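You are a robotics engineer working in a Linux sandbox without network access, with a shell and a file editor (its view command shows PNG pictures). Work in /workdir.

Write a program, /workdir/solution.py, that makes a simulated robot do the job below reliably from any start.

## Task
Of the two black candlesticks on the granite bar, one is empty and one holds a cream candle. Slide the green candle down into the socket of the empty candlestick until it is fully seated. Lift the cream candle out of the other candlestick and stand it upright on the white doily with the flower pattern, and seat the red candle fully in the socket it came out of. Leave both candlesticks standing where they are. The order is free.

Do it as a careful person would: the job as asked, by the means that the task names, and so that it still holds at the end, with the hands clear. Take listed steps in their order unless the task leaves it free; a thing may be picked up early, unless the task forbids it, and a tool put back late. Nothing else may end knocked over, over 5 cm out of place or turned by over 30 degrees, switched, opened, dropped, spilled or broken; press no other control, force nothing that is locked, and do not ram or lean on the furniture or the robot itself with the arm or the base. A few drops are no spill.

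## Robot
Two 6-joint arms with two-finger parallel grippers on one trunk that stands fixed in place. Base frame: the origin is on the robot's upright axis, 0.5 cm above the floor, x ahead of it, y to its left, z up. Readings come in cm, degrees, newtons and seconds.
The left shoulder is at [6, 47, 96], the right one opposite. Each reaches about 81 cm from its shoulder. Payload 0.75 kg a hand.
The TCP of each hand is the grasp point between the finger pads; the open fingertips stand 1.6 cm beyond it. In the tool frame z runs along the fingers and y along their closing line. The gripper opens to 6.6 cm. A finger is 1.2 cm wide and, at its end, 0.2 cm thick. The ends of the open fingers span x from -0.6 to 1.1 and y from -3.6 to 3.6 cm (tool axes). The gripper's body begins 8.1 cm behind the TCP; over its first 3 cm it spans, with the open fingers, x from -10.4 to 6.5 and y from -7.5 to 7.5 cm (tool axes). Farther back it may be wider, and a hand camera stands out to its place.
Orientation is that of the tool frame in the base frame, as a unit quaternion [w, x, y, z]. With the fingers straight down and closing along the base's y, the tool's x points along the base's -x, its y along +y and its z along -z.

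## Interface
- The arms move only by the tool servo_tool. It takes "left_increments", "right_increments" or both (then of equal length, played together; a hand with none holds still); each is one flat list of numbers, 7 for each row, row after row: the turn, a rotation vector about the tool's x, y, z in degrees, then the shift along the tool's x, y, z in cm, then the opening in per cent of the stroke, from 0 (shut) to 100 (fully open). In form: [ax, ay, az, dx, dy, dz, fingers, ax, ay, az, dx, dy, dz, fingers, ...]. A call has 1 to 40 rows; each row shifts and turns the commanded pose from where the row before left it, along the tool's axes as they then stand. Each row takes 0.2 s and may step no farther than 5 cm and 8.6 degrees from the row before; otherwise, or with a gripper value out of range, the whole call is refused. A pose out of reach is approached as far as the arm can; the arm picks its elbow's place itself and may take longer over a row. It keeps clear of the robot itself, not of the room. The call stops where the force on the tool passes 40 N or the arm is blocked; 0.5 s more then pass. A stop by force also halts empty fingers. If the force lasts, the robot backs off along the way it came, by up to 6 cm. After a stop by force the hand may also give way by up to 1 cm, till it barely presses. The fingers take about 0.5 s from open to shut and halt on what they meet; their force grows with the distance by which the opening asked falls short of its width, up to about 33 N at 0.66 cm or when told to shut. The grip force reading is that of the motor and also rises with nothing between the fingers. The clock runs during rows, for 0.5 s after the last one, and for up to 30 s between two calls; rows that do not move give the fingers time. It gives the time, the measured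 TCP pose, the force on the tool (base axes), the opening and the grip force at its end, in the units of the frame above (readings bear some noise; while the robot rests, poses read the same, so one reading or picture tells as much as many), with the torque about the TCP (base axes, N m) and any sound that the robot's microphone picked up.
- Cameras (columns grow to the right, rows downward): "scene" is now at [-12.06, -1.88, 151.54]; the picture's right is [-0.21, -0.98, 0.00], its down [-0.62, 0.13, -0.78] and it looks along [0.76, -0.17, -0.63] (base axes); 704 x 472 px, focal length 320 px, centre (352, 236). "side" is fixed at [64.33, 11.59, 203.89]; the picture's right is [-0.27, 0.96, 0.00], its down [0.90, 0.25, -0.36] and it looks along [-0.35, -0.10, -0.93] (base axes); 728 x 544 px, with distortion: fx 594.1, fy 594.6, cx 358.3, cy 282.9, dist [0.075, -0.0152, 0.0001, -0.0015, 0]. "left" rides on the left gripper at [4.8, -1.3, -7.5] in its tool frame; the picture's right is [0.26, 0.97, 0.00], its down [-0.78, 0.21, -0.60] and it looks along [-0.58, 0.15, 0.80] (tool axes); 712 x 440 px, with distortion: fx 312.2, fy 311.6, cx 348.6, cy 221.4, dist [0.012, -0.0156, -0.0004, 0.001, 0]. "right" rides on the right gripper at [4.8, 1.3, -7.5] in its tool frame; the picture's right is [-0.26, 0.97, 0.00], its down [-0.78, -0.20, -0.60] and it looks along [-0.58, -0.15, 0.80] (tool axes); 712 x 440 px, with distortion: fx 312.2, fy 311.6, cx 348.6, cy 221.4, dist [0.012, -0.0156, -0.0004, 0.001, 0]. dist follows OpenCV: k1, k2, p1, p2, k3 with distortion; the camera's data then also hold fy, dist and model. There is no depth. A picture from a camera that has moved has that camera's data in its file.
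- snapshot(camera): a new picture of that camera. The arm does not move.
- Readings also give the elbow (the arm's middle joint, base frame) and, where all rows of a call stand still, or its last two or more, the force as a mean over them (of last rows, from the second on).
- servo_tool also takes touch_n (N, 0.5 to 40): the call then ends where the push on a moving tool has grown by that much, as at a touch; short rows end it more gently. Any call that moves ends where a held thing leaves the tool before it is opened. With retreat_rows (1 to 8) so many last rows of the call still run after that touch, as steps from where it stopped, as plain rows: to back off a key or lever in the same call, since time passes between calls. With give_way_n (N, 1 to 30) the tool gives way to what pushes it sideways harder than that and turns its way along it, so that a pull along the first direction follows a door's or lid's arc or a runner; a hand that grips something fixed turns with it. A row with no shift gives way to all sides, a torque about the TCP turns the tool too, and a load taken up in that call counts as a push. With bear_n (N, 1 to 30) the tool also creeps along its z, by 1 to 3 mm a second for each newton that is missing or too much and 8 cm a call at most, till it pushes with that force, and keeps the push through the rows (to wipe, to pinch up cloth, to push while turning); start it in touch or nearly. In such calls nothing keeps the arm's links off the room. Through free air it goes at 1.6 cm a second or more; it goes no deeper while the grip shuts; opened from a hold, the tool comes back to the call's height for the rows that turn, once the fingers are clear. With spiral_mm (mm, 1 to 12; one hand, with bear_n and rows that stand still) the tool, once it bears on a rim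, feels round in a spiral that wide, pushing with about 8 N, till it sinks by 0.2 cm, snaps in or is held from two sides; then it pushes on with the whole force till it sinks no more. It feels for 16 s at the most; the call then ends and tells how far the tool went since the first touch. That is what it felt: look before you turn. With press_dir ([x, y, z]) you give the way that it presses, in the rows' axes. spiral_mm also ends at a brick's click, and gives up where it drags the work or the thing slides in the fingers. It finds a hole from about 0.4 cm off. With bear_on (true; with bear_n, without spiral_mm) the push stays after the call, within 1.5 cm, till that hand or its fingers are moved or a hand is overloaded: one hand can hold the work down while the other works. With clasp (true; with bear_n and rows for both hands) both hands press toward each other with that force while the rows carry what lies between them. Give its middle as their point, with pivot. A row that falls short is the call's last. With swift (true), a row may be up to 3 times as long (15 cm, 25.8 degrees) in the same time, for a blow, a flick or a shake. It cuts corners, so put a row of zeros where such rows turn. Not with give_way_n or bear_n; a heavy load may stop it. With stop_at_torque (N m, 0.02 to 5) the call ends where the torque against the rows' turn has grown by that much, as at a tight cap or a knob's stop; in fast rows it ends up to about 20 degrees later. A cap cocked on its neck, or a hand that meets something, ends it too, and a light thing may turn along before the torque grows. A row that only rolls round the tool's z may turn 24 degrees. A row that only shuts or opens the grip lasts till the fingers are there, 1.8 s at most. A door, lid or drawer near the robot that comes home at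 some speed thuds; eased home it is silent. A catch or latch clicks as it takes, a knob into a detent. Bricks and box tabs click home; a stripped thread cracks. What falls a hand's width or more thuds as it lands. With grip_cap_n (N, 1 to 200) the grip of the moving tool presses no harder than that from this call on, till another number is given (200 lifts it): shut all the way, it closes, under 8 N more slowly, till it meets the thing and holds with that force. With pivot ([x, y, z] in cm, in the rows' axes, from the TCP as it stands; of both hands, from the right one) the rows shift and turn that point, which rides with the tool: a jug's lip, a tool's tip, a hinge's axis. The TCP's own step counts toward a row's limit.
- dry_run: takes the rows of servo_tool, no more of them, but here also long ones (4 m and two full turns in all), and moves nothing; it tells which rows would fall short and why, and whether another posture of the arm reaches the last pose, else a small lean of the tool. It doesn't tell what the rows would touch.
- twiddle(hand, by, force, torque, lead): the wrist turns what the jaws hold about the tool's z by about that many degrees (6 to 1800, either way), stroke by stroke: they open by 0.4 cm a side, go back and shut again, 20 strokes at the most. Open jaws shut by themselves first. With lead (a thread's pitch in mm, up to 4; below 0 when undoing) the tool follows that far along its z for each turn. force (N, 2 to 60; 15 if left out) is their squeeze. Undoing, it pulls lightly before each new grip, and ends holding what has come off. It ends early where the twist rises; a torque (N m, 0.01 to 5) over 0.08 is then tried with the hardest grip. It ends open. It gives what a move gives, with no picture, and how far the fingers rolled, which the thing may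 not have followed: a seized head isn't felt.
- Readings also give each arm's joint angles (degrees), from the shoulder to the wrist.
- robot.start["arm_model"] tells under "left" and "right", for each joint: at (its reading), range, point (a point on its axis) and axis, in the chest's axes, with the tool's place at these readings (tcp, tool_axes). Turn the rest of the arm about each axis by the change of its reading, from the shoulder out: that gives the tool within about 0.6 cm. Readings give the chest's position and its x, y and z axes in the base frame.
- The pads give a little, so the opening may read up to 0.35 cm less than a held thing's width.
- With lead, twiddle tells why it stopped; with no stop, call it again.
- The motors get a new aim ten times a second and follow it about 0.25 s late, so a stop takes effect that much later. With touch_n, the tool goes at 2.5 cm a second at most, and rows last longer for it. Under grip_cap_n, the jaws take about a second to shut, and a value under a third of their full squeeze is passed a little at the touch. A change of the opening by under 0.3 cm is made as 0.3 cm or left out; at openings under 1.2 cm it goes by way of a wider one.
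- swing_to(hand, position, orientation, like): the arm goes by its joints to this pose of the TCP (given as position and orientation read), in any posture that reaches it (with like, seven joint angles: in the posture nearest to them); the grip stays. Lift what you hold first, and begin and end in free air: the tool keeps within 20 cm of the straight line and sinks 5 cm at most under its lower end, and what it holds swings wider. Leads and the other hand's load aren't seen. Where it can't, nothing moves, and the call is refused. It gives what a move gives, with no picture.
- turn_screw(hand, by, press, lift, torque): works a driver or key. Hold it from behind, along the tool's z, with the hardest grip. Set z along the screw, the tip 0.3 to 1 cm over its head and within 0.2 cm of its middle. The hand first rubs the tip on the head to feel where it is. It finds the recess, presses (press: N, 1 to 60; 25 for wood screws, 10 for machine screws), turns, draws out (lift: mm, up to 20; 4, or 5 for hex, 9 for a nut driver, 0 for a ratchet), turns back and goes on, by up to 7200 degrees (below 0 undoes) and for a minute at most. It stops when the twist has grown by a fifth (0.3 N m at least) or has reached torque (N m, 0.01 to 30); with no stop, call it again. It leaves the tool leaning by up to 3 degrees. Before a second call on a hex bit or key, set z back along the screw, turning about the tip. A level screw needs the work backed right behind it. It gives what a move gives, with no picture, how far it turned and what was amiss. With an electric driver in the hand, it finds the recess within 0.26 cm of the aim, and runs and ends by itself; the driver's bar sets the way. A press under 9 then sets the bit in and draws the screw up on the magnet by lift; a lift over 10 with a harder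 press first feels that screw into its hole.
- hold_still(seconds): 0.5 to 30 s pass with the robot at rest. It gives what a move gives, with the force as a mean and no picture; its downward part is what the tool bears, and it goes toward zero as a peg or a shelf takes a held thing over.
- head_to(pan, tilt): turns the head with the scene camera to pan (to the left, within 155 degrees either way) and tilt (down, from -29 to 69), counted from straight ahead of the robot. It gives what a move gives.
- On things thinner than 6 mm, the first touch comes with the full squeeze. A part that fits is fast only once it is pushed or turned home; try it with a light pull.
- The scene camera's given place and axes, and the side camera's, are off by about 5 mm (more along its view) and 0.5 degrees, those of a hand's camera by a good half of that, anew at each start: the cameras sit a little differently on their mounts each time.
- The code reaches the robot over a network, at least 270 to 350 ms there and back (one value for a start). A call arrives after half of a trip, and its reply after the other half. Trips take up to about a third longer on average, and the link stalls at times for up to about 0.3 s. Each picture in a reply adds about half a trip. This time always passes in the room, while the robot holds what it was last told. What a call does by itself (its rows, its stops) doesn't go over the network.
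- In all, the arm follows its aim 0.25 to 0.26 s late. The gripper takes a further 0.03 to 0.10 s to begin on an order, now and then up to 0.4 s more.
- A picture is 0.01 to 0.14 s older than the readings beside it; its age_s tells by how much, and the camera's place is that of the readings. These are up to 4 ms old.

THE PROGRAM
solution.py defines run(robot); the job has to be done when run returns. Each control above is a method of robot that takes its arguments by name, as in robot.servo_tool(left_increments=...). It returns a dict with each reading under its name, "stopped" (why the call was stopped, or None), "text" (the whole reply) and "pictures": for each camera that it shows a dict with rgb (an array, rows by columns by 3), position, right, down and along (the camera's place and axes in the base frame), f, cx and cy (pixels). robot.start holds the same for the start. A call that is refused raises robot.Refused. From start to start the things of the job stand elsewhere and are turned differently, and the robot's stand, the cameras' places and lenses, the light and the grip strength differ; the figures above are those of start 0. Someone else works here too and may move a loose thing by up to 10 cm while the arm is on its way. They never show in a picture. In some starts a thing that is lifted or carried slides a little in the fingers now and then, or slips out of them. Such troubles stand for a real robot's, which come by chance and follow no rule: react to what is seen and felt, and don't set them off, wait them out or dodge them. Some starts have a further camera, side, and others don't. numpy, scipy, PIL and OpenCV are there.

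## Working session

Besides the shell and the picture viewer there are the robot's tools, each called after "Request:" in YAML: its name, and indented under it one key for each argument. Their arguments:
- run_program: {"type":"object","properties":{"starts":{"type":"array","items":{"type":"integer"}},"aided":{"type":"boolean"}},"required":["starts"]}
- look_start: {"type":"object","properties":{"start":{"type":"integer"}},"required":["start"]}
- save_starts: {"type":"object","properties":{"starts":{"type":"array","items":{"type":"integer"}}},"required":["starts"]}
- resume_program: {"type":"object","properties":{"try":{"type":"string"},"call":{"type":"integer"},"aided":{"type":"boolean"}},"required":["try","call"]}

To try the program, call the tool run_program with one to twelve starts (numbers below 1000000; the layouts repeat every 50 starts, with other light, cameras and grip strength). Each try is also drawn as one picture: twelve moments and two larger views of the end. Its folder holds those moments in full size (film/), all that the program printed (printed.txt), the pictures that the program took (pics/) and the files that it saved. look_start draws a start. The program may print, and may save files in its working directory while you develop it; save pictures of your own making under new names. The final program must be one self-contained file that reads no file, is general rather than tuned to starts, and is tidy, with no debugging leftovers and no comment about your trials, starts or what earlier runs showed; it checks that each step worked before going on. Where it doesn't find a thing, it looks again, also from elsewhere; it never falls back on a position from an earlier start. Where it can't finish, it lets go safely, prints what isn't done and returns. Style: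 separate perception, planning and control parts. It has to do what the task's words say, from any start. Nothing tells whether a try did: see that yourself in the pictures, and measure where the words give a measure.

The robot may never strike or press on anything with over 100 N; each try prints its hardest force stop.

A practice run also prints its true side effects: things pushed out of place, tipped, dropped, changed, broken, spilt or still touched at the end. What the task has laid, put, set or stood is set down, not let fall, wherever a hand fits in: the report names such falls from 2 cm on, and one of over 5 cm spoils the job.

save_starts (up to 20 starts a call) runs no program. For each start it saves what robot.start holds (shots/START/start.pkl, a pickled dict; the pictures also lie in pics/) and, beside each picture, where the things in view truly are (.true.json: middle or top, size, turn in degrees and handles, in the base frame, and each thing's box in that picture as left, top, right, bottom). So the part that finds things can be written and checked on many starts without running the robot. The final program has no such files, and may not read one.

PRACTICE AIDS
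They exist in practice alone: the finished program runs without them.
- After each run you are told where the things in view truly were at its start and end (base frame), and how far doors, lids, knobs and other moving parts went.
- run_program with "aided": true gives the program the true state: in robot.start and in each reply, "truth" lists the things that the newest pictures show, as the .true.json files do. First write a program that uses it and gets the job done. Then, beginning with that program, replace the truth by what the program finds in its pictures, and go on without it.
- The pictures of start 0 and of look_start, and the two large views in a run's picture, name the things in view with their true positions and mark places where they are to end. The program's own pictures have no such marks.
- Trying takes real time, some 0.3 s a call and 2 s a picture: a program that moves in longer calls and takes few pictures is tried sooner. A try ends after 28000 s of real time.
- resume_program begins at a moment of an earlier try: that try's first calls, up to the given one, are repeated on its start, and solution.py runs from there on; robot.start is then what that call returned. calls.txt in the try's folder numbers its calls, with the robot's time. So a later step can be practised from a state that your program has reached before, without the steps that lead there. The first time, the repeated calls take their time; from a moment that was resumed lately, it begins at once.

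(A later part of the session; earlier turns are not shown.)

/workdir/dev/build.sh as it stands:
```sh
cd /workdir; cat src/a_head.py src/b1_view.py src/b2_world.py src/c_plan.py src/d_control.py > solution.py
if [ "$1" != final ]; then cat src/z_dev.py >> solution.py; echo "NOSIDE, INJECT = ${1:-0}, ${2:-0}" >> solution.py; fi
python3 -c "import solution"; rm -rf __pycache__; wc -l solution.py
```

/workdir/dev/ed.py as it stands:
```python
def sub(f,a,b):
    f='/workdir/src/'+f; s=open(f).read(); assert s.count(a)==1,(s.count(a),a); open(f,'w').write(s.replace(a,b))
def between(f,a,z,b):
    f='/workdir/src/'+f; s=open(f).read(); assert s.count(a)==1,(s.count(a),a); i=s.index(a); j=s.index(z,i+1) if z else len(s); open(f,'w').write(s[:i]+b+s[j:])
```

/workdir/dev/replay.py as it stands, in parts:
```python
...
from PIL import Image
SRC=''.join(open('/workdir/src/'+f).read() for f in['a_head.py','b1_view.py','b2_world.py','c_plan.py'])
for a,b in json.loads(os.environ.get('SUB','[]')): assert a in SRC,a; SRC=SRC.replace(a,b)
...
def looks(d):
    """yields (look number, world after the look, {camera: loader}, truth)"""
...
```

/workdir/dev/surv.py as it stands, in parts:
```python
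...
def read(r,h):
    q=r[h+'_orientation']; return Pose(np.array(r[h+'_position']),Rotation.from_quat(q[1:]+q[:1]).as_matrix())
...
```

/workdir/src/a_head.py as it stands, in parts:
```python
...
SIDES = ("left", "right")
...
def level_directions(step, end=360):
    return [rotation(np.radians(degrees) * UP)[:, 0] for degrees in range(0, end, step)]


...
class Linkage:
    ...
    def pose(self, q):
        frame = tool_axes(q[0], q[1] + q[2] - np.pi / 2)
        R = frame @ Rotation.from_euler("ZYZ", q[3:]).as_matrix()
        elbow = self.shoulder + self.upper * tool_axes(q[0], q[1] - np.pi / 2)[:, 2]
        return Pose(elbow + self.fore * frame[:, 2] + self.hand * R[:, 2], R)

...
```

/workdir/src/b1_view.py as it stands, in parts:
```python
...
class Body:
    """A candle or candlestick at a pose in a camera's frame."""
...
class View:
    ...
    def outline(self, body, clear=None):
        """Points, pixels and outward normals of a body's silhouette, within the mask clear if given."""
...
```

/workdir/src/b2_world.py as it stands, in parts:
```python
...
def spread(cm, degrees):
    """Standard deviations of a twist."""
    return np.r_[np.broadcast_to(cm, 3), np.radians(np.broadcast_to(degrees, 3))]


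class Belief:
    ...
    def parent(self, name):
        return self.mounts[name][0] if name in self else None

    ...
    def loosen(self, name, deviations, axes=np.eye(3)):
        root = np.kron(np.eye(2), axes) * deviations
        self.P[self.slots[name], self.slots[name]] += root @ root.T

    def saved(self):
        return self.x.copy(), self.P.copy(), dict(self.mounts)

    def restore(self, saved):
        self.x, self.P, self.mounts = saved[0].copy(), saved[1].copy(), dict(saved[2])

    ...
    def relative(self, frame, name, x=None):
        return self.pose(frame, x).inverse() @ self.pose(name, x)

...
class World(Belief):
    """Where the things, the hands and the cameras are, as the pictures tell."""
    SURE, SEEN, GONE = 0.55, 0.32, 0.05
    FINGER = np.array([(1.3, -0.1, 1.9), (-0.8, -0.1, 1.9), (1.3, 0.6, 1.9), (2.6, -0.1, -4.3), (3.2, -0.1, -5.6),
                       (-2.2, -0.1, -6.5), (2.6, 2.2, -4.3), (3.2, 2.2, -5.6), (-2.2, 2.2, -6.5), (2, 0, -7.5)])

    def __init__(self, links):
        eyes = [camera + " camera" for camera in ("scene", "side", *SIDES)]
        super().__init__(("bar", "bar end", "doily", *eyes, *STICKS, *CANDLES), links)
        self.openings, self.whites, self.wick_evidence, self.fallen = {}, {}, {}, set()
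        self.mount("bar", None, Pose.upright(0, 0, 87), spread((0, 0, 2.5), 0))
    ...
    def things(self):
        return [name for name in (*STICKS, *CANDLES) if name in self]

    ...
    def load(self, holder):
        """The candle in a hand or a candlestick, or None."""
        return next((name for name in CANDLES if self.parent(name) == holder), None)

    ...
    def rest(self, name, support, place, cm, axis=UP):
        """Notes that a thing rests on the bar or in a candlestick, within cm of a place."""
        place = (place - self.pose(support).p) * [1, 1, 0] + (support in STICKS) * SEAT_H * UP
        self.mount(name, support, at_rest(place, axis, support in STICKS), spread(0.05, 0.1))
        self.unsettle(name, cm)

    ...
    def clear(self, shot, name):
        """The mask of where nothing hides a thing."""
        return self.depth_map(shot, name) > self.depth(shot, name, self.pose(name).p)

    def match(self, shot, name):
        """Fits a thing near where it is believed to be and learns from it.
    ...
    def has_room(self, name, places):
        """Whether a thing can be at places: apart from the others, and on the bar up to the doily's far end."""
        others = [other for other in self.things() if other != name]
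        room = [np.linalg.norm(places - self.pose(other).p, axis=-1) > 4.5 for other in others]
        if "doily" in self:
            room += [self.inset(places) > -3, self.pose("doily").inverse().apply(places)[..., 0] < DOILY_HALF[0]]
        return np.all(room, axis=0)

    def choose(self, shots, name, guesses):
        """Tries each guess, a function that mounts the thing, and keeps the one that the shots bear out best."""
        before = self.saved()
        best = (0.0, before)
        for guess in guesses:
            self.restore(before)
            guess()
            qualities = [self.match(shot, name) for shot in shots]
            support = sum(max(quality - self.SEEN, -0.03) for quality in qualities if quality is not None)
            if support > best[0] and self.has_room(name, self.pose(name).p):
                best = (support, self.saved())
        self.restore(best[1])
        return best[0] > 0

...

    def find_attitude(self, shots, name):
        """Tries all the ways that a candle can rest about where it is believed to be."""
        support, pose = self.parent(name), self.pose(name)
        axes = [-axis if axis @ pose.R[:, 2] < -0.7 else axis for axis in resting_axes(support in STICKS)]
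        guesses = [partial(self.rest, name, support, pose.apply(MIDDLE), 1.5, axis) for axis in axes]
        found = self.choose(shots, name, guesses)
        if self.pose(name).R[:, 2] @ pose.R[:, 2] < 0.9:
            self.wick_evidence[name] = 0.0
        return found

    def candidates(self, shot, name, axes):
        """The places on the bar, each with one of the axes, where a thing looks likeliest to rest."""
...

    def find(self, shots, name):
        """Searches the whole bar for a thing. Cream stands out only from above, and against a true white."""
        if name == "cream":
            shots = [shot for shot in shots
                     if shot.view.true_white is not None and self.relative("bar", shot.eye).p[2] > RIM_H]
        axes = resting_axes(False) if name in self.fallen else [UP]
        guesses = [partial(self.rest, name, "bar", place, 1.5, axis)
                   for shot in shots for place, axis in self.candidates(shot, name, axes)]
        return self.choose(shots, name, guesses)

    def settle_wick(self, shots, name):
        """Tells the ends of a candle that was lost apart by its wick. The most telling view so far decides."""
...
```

View /workdir/dev/m.png

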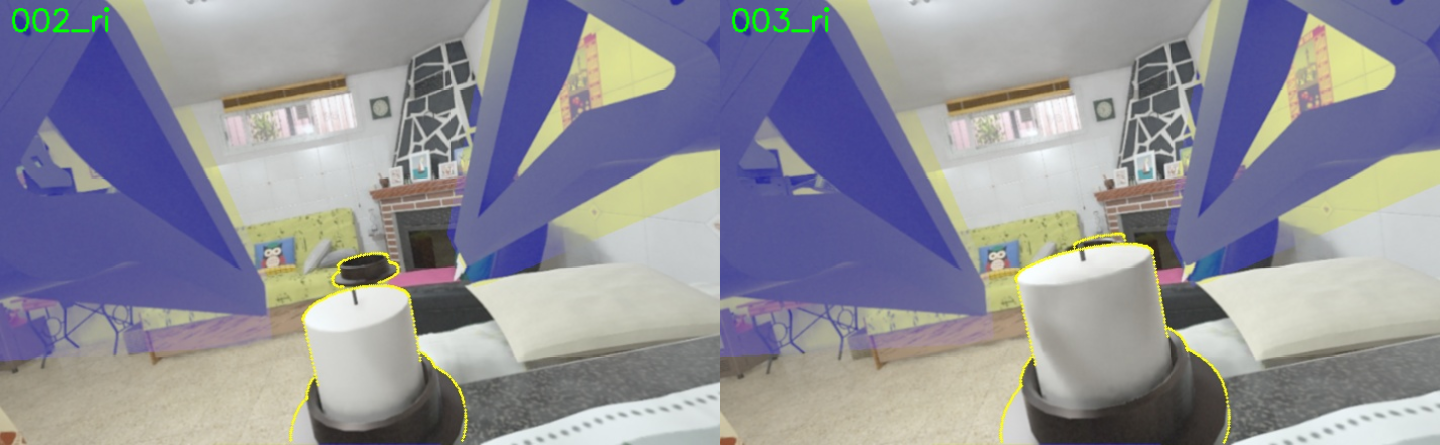

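```bash
cd /workdir/dev && python3 - <<'E'
from ed import *
H,V,W,P,C='a_head.py','b1_view.py','b2_world.py','c_plan.py','d_control.py'
sub(W,'SURE, SEEN, GONE = 0.55, 0.32, 0.05','SURE, SEEN, GONE = 0.55, 0.32, 0.2')
between(W,'    def choose(','    def find_attitude(','''    def choose(self, shots, name, guesses, margin=0.0):
        """Tries each guess, a function that mounts the thing, and keeps the best if it is seen with that margin."""
        before = self.saved()
        best = (margin, before)
        for guess in guesses:
            self.restore(before)
            guess()
            qualities = [self.match(shot, name) for shot in shots]
            support = sum(max(quality - self.SEEN, -0.03) for quality in qualities if quality is not None)
            if support > best[0] and self.has_room(name, self.pose(name).p):
                best = (support, self.saved())
        self.restore(best[1])
        return best[0] > margin

    def outline_length(self, shot, name, mask=None):
        return len(shot.view.outline(Body(name, self.relative(shot.eye, name)), mask)[0])

    def is_in_plain_sight(self, shots, name):
        return any(self.outline_length(shot, name, self.clear(shot, name)) > 0.5 * self.outline_length(shot, name)
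                   for shot in shots)

    def track(self, shots, need=()):
        """Follows the known things into new shots, the most prominent first, and names those that were seen."""
        seen = []
        for name in sorted(self.things(), key=lambda name: -sum(self.outline_length(s, name, s.free) for s in shots)):
            if self.follow(shots, name, name in need):
                seen.append(name)
                self.settle_wick(shots, name)
        return seen

    def follow(self, shots, name, needed):
        """Tells whether a thing is seen. It is sought farther off if it is needed or held, or has plainly gone."""
        held = self.parent(name) in SIDES
        if held:
            self.loosen(name, spread(0.1, 1.5))
        quality = max(self.match(shot, name) or 0 for shot in shots)
        if needed and name in self.fallen and quality < self.SURE:
            return self.find_attitude(shots, name)
        if quality >= self.SEEN:
            return True
        if needed or held:
            return self.find_again(shots, name)
        gone = quality < self.GONE and self.parent(name) == "bar" and self.is_in_plain_sight(shots, name)
        return gone and self.find_again(shots, name, margin=0.15)

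    def find_again(self, shots, name, margin=0.0):
        nudges = (1.5, 3.0) if self.parent(name) in SIDES else (1.5,)
        if self.choose(shots, name, [partial(self.unsettle, name, cm) for cm in nudges], margin):
            return True
        return self.parent(name) == "bar" and self.find(shots, name, margin)

''')
sub(W,'def find(self, shots, name):','def find(self, shots, name, margin=0.0):')
sub(W,'''self.candidates(shot, name, axes)]
        return self.choose(shots, name, guesses)''','''self.candidates(shot, name, axes)]
        return self.choose(shots, name, guesses, margin)''')
E
cd ..; cat > dev/moved.py <<'E'
# pretend that a thing was believed elsewhere (as if moved) and see whether plain tracking finds it again
exec(open('/workdir/dev/replay.py').read())
rnd=np.random.default_rng(0)
for d in sys.argv[1:]:
    res=[]
    for n,w,pics,truth in looks(d):
        shots=[w.shot(cam,load()) for cam,load in pics.items()] if len(pics)==2 or n==0 else None
        if n==0 or not shots: continue
        for c in w.things():
            if w.parent(c)!='bar' or c=='cream': continue
            sv=w.saved(); p=w.pose(c).p; cm=rnd.uniform(3,10)
            for _ in range(20):
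                q=p+cm*level_directions(1)[rnd.integers(360)]
                if w.has_room(c,q): break
            w.rest(c,'bar',q,0.1); w.track(shots); e=np.linalg.norm(w.pose(c).p-p)
            res.append('%s%s'%(c[:2],'' if e<1 else '(%d: %.0f->%.1f)'%(n,cm,e))); w.restore(sv)
    print(d,*res,flush=True)
E
export OMP_NUM_THREADS=1 OPENBLAS_NUM_THREADS=1; python3 dev/moved.py runs/020_start36 runs/018_start3[13] & python3 dev/moved.py runs/018_start3[45] runs/014_start12; wait
```

```text
runs/018_start34 fi se gr re fi se gr re fi se gr re fi se re fi se re(15: 10->10.0) fi se re fi se
runs/020_start36 fi se gr re fi(6: 7->3.0) se gr re fi se gr re fi se re fi se re fi se
runs/018_start31 fi se gr re fi se gr re fi se gr re(9: 7->7.4) fi se re fi se re fi se
runs/018_start35 fi se gr re fi se gr re fi se gr re fi se gr re fi se gr re fi se gr re fi se re fi se re fi se re fi se
runs/018_start33 fi se gr re fi se gr re fi se gr re fi se re fi se re fi se re fi se re fi se
runs/014_start12 fi se gr re fi se gr re fi se gr re(9: 7->6.8) fi se(14: 3->3.2) re(14: 8->8.1) fi se re fi se
```

```bash
cd /workdir; bash dev/build.sh final; awk 'length>120' solution.py; cp src/* solution.py old/v5/
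```

```text
1452 solution.py
```

Request:
run_program:
  starts: [36,50,65,67,79,127]

```text
start 36: the program ran to its end; ended at 206 s after 109 calls; force stops 0; side effects: none; picture: runs/021_start36/film.png
truly, at the start (base frame, cm): votive candle middle [44.2, 15.9, 88.9], turned 106.0 degrees; candlestick socket top [58.1, 17.6, 111.3], turned 48.0 degrees; votive candle middle [39.7, -1.2, 114.1], turned 53.0 degrees; lace doily middle [67.8, -14.6, 86.2], its own corners [[43.4, -12.6, 86.2], [72.4, -37.4, 86.3], [91.2, -16.8, 86.2], [62.1, 8.0, 86.2]], 100% lying open; votive candle middle [53.2, -15.7, 89.0], turned -44.0 degrees; candlestick socket top [39.7, -1.2, 111.3], turned 53.0 degrees; flower magnet middle [49.2, -75.1, 116.2], turned -134.0 degrees; souvenir magnet middle [59.6, -64.5, 116.9], turned -134.0 degrees; village magnet middle [60.4, -63.7, 126.5], turned -134.0 degrees; round magnet middle [54.6, -69.3, 132.0], turned -134.0 degrees; flower magnet middle [49.2, -75.2, 131.0], turned -134.0 degrees; village magnet middle [66.0, -58.0, 121.7], turned -134.0 degrees; village magnet middle [59.7, -64.4, 133.6], turned -134.0 degrees; village magnet middle [65.0, -58.9, 130.9], turned -134.0 degrees; village magnet middle [49.1, -75.2, 139.7], turned -134.0 degrees; freezer door middle [51.4, -77.2, 137.8], turned to 0.0 degrees (shut 0.0, open 110.0)
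truly, at the end (base frame, cm): votive candle middle [58.2, 17.7, 114.1], turned 88.0 degrees; candlestick socket top [58.1, 17.6, 111.3], turned 48.0 degrees; votive candle middle [70.0, -19.0, 89.0], turned 35.0 degrees; lace doily middle [67.8, -14.6, 86.2], its own corners [[43.4, -12.6, 86.2], [72.4, -37.4, 86.3], [91.2, -16.8, 86.2], [62.1, 8.0, 86.2]], 100% lying open; votive candle middle [39.8, -1.2, 114.1], turned -50.0 degrees; candlestick socket top [39.7, -1.2, 111.3], turned 53.0 degrees; village magnet middle [60.4, -63.7, 126.5], turned -134.0 degrees; village magnet middle [59.7, -64.4, 133.6], turned -134.0 degrees; souvenir magnet middle [59.6, -64.5, 116.9], turned -134.0 degrees; flower magnet middle [49.4, -74.9, 122.0], turned -134.0 degrees; village magnet middle [65.0, -58.9, 130.9], turned -134.0 degrees; flower magnet middle [49.2, -75.2, 131.0], turned -134.0 degrees; village magnet middle [66.0, -58.0, 121.7], turned -134.0 degrees; flower magnet middle [49.2, -75.1, 116.2], turned -134.0 degrees
truly, parts that move: freezer door turns from 0 (shut) to 110 (open) degrees: 0 at the start, 0 to 0 on the way, 0 at the end
Done: the green and red candles are seated and the cream one stands on the doily.

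start 50: the program ran to its end; ended at 206 s after 110 calls; force stops 0; side effects: none; picture: runs/021_start50/film.png
truly, at the start (base frame, cm): votive candle middle [38.5, 12.2, 89.2], turned -164.0 degrees; candlestick socket top [52.7, 11.6, 111.6], turned 58.0 degrees; votive candle middle [36.3, -10.7, 114.4], turned 125.0 degrees; lace doily middle [68.4, -14.0, 86.5], its own corners [[43.9, -14.4, 86.5], [75.2, -36.2, 86.6], [91.9, -13.9, 86.5], [60.6, 7.9, 86.5]], 100% lying open; votive candle middle [54.0, -16.5, 89.2], turned -39.0 degrees; candlestick socket top [36.3, -10.7, 111.6], turned 125.0 degrees; souvenir magnet middle [65.2, -64.4, 117.2], turned -129.0 degrees; candlestick middle [36.3, -10.7, 99.7], turned 125.0 degrees; village magnet middle [65.8, -63.6, 126.8], turned -129.0 degrees; village magnet middle [70.9, -57.4, 121.9], turned -129.0 degrees; village magnet middle [65.2, -64.4, 133.8], turned -129.0 degrees; village magnet middle [69.9, -58.3, 131.1], turned -129.0 degrees
truly, at the end (base frame, cm): votive candle middle [52.6, 11.7, 114.4], turned -127.0 degrees; candlestick socket top [52.7, 11.6, 111.6], turned 58.0 degrees; votive candle middle [70.4, -18.9, 89.2], turned 108.0 degrees; lace doily middle [68.4, -14.0, 86.5], its own corners [[43.9, -14.4, 86.5], [75.2, -36.2, 86.6], [91.9, -13.9, 86.5], [60.6, 7.9, 86.5]], 100% lying open; votive candle middle [36.1, -10.8, 114.4], turned -39.0 degrees; candlestick socket top [36.3, -10.7, 111.6], turned 125.0 degrees; candlestick middle [36.3, -10.7, 99.7], turned 125.0 degrees
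Setback: the green candle isn't as planned for
Done: the green and red candles are seated and the cream one stands on the doily.

start 65: the program ran to its end; ended at 193 s after 107 calls; force stops 0; side effects: none; picture: runs/021_start65/film.png
truly, at the start (base frame, cm): votive candle middle [36.9, 4.1, 89.3], turned -51.0 degrees; candlestick socket top [56.9, -2.9, 111.7], turned -111.0 degrees; votive candle middle [37.5, -6.8, 114.5], turned -174.0 degrees; lace doily middle [53.1, -33.4, 86.6], its own corners [[35.8, -16.1, 86.6], [41.8, -53.8, 86.7], [69.5, -50.3, 86.6], [63.5, -12.6, 86.6]], 100% lying open; votive candle middle [41.3, -24.8, 89.3], turned -85.0 degrees; candlestick socket top [37.5, -6.8, 111.7], turned -174.0 degrees; village magnet middle [23.6, -65.3, 122.0], turned -175.0 degrees; souvenir magnet middle [14.5, -66.1, 117.3], turned -175.0 degrees; water bottle middle [46.8, -58.4, 103.7], turned -125.0 degrees; village magnet middle [22.2, -65.3, 131.2], turned -175.0 degrees; lid middle [39.9, -71.1, 115.9], turned -85.0 degrees; village magnet middle [15.5, -66.0, 126.9], turned -175.0 degrees; village magnet middle [24.3, -65.1, 137.8], turned -175.0 degrees; round magnet middle [7.6, -66.5, 121.7], turned -175.0 degrees; water bottle middle [39.9, -71.1, 101.4], turned -85.0 degrees; water bottle middle [57.6, -61.5, 102.9], turned -145.0 degrees
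truly, at the end (base frame, cm): votive candle middle [56.7, -2.9, 114.5], turned 3.0 degrees; candlestick socket top [56.9, -2.9, 111.7], turned -111.0 degrees; votive candle middle [53.3, -33.1, 89.3], turned 175.0 degrees; lace doily middle [53.1, -33.4, 86.6], its own corners [[35.8, -16.1, 86.6], [41.8, -53.8, 86.7], [69.5, -50.3, 86.6], [63.5, -12.6, 86.6]], 100% lying open; votive candle middle [37.4, -6.8, 114.5], turned -37.0 degrees; candlestick socket top [37.5, -6.8, 111.7], turned -174.0 degrees; village magnet middle [23.6, -65.3, 122.0], turned -175.0 degrees; village magnet middle [22.2, -65.3, 131.2], turned -175.0 degrees; lid middle [46.8, -58.4, 120.4], turned -125.0 degrees; village magnet middle [24.3, -65.1, 137.8], turned -175.0 degrees; souvenir magnet middle [14.5, -66.1, 117.3], turned -175.0 degrees; flower magnet middle [21.7, -65.4, 145.6], turned -175.0 degrees; round magnet middle [7.6, -66.5, 121.7], turned -175.0 degrees; lid middle [39.9, -71.1, 115.9], turned -85.0 degrees; water bottle middle [46.8, -58.4, 103.7], turned -125.0 degrees; lid middle [57.6, -61.5, 118.9], turned -145.0 degrees
Done: the green and red candles are seated and the cream one stands on the doily.

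start 67: the program ran to its end; ended at 220 s after 116 calls; force stops 0; side effects: none; picture: runs/021_start67/film.png
truly, at the start (base frame, cm): votive candle middle [48.0, 14.4, 90.7], turned -114.0 degrees; candlestick socket top [59.4, 7.0, 113.1], turned -51.0 degrees; votive candle middle [48.1, 1.3, 115.9], turned -137.0 degrees; lace doily middle [70.9, -15.4, 88.0], its own corners [[46.8, -10.6, 88.0], [72.8, -38.6, 88.1], [93.9, -20.3, 88.0], [67.9, 7.7, 88.0]], 100% lying open; votive candle middle [56.3, -14.7, 90.7], turned -51.0 degrees; candlestick socket top [48.1, 1.3, 113.1], turned -137.0 degrees; flower magnet middle [45.3, -73.3, 118.0], turned -141.0 degrees; freezer door middle [47.1, -75.7, 139.6], turned to 0.0 degrees (shut 0.0, open 110.0)
truly, at the end (base frame, cm): votive candle middle [59.3, 7.1, 115.9], turned -79.0 degrees; candlestick socket top [59.4, 7.0, 113.1], turned -51.0 degrees; votive candle middle [72.0, -20.7, 90.7], turned -134.0 degrees; lace doily middle [70.9, -15.4, 88.0], its own corners [[46.8, -10.6, 88.0], [72.8, -38.6, 88.1], [93.9, -20.3, 88.0], [67.9, 7.7, 88.0]], 100% lying open; votive candle middle [48.0, 1.3, 115.9], turned -51.0 degrees; candlestick socket top [48.1, 1.3, 113.1], turned -137.0 degrees; flower magnet middle [45.3, -73.3, 118.0], turned -141.0 degrees; village magnet middle [62.8, -59.0, 132.7], turned -141.0 degrees; village magnet middle [64.0, -58.3, 123.5], turned -141.0 degrees; village magnet middle [64.5, -57.7, 139.3], turned -141.0 degrees; round magnet middle [35.4, -81.0, 119.3], turned -141.0 degrees
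truly, parts that move: freezer door turns from 0 (shut) to 110 (open) degrees: 0 at the start, 0 to 0 on the way, 0 at the end
Done: the green and red candles are seated and the cream one stands on the doily.

start 79: the program ran to its end; ended at 262 s after 137 calls; force stops 0; side effects: none; picture: runs/021_start79/film.png
truly, at the start (base frame, cm): votive candle middle [39.8, -0.2, 89.3], turned -134.0 degrees; candlestick socket top [48.9, 10.0, 111.7], turned 148.0 degrees; votive candle middle [33.8, -6.4, 114.5], turned -134.0 degrees; lace doily middle [63.2, -17.2, 86.6], its own corners [[38.8, -15.9, 86.6], [68.5, -39.9, 86.7], [86.7, -18.8, 86.6], [57.0, 5.1, 86.6]], 100% lying open; votive candle middle [48.7, -18.7, 89.4], turned -43.0 degrees; candlestick socket top [33.8, -6.4, 111.7], turned -134.0 degrees; village magnet middle [62.6, -60.7, 122.1], turned -133.0 degrees; candlestick middle [33.8, -6.4, 99.9], turned -134.0 degrees; freezer door middle [48.5, -80.3, 138.3], turned to 0.0 degrees (shut 0.0, open 110.0)
truly, at the end (base frame, cm): votive candle middle [48.9, 10.0, 114.5], turned -105.0 degrees; candlestick socket top [48.9, 10.0, 111.7], turned 148.0 degrees; votive candle middle [64.0, -17.6, 89.4], turned -146.0 degrees; lace doily middle [63.2, -17.2, 86.6], its own corners [[38.8, -15.9, 86.6], [68.5, -39.9, 86.7], [86.7, -18.8, 86.6], [57.0, 5.1, 86.6]], 100% lying open; votive candle middle [33.8, -6.4, 114.5], turned -45.0 degrees; candlestick socket top [33.8, -6.4, 111.7], turned -134.0 degrees; village magnet middle [61.6, -61.6, 131.3], turned -133.0 degrees; candlestick middle [33.8, -6.4, 99.9], turned -134.0 degrees; village magnet middle [62.6, -60.7, 122.1], turned -133.0 degrees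; village magnet middle [63.0, -60.0, 137.9], turned -133.0 degrees
truly, parts that move: freezer door turns from 0 (shut) to 110 (open) degrees: 0 at the start, 0 to 0 on the way, 0 at the end
Setback: stopped in row 5 (left hand): the held thing left the tool; the commanded pose is now the measured one
Done: the green and red candles are seated and the cream one stands on the doily.

start 127: the program ran to its end; ended at 207 s after 109 calls; force stops 0; side effects: none; picture: runs/021_start127/film.png
truly, at the start (base frame, cm): votive candle middle [39.9, 5.3, 89.0], turned -19.0 degrees; candlestick socket top [58.2, 3.9, 111.4], turned 132.0 degrees; votive candle middle [46.0, -5.4, 114.2], turned 4.0 degrees; lace doily middle [59.0, -30.4, 86.3], its own corners [[41.5, -13.3, 86.3], [48.0, -50.9, 86.4], [75.6, -47.1, 86.3], [69.2, -9.5, 86.3]], 100% lying open; votive candle middle [47.2, -21.9, 89.1], turned -84.0 degrees; candlestick socket top [46.0, -5.4, 111.4], turned 4.0 degrees; village magnet middle [29.9, -62.6, 121.8], turned -174.0 degrees; souvenir magnet middle [20.8, -63.5, 117.0], turned -174.0 degrees; village magnet middle [21.8, -63.4, 126.6], turned -174.0 degrees; village magnet middle [28.5, -62.6, 131.0], turned -174.0 degrees; round magnet middle [13.9, -64.0, 121.5], turned -174.0 degrees; lid middle [53.0, -55.5, 120.1], turned -124.0 degrees; village magnet middle [20.9, -63.5, 133.7], turned -174.0 degrees; village magnet middle [30.6, -62.4, 137.6], turned -174.0 degrees; lid middle [46.2, -68.2, 115.6], turned -84.0 degrees; round magnet middle [13.8, -64.0, 132.1], turned -174.0 degrees
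truly, at the end (base frame, cm): votive candle middle [58.1, 3.9, 114.2], turned 29.0 degrees; candlestick socket top [58.2, 3.9, 111.4], turned 132.0 degrees; votive candle middle [59.9, -30.2, 89.1], turned -3.0 degrees; lace doily middle [59.0, -30.4, 86.3], its own corners [[41.5, -13.3, 86.3], [48.0, -50.9, 86.4], [75.6, -47.1, 86.3], [69.2, -9.5, 86.3]], 100% lying open; votive candle middle [46.0, -5.4, 114.2], turned -47.0 degrees; candlestick socket top [46.0, -5.4, 111.4], turned 4.0 degrees; village magnet middle [28.5, -62.6, 131.0], turned -174.0 degrees; village magnet middle [29.9, -62.6, 121.8], turned -174.0 degrees; village magnet middle [21.8, -63.4, 126.6], turned -174.0 degrees; village magnet middle [20.9, -63.5, 133.7], turned -174.0 degrees; village magnet middle [30.6, -62.4, 137.6], turned -174.0 degrees; souvenir magnet middle [20.8, -63.5, 117.0], turned -174.0 degrees; round magnet middle [13.9, -64.0, 121.5], turned -174.0 degrees; round magnet middle [13.8, -64.0, 132.1], turned -174.0 degrees; flower magnet middle [28.0, -62.8, 145.3], turned -174.0 degrees; flower magnet middle [20.2, -63.4, 144.0], turned -174.0 degrees
Done: the green and red candles are seated and the cream one stands on the doily.
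```

```bash
cd /workdir && wc -l solution.py && cmp solution.py old/v5/solution.py && echo same && grep -n "z_dev\|truth\|open(" solution.py | head
```

```text
1452 solution.py
same
```

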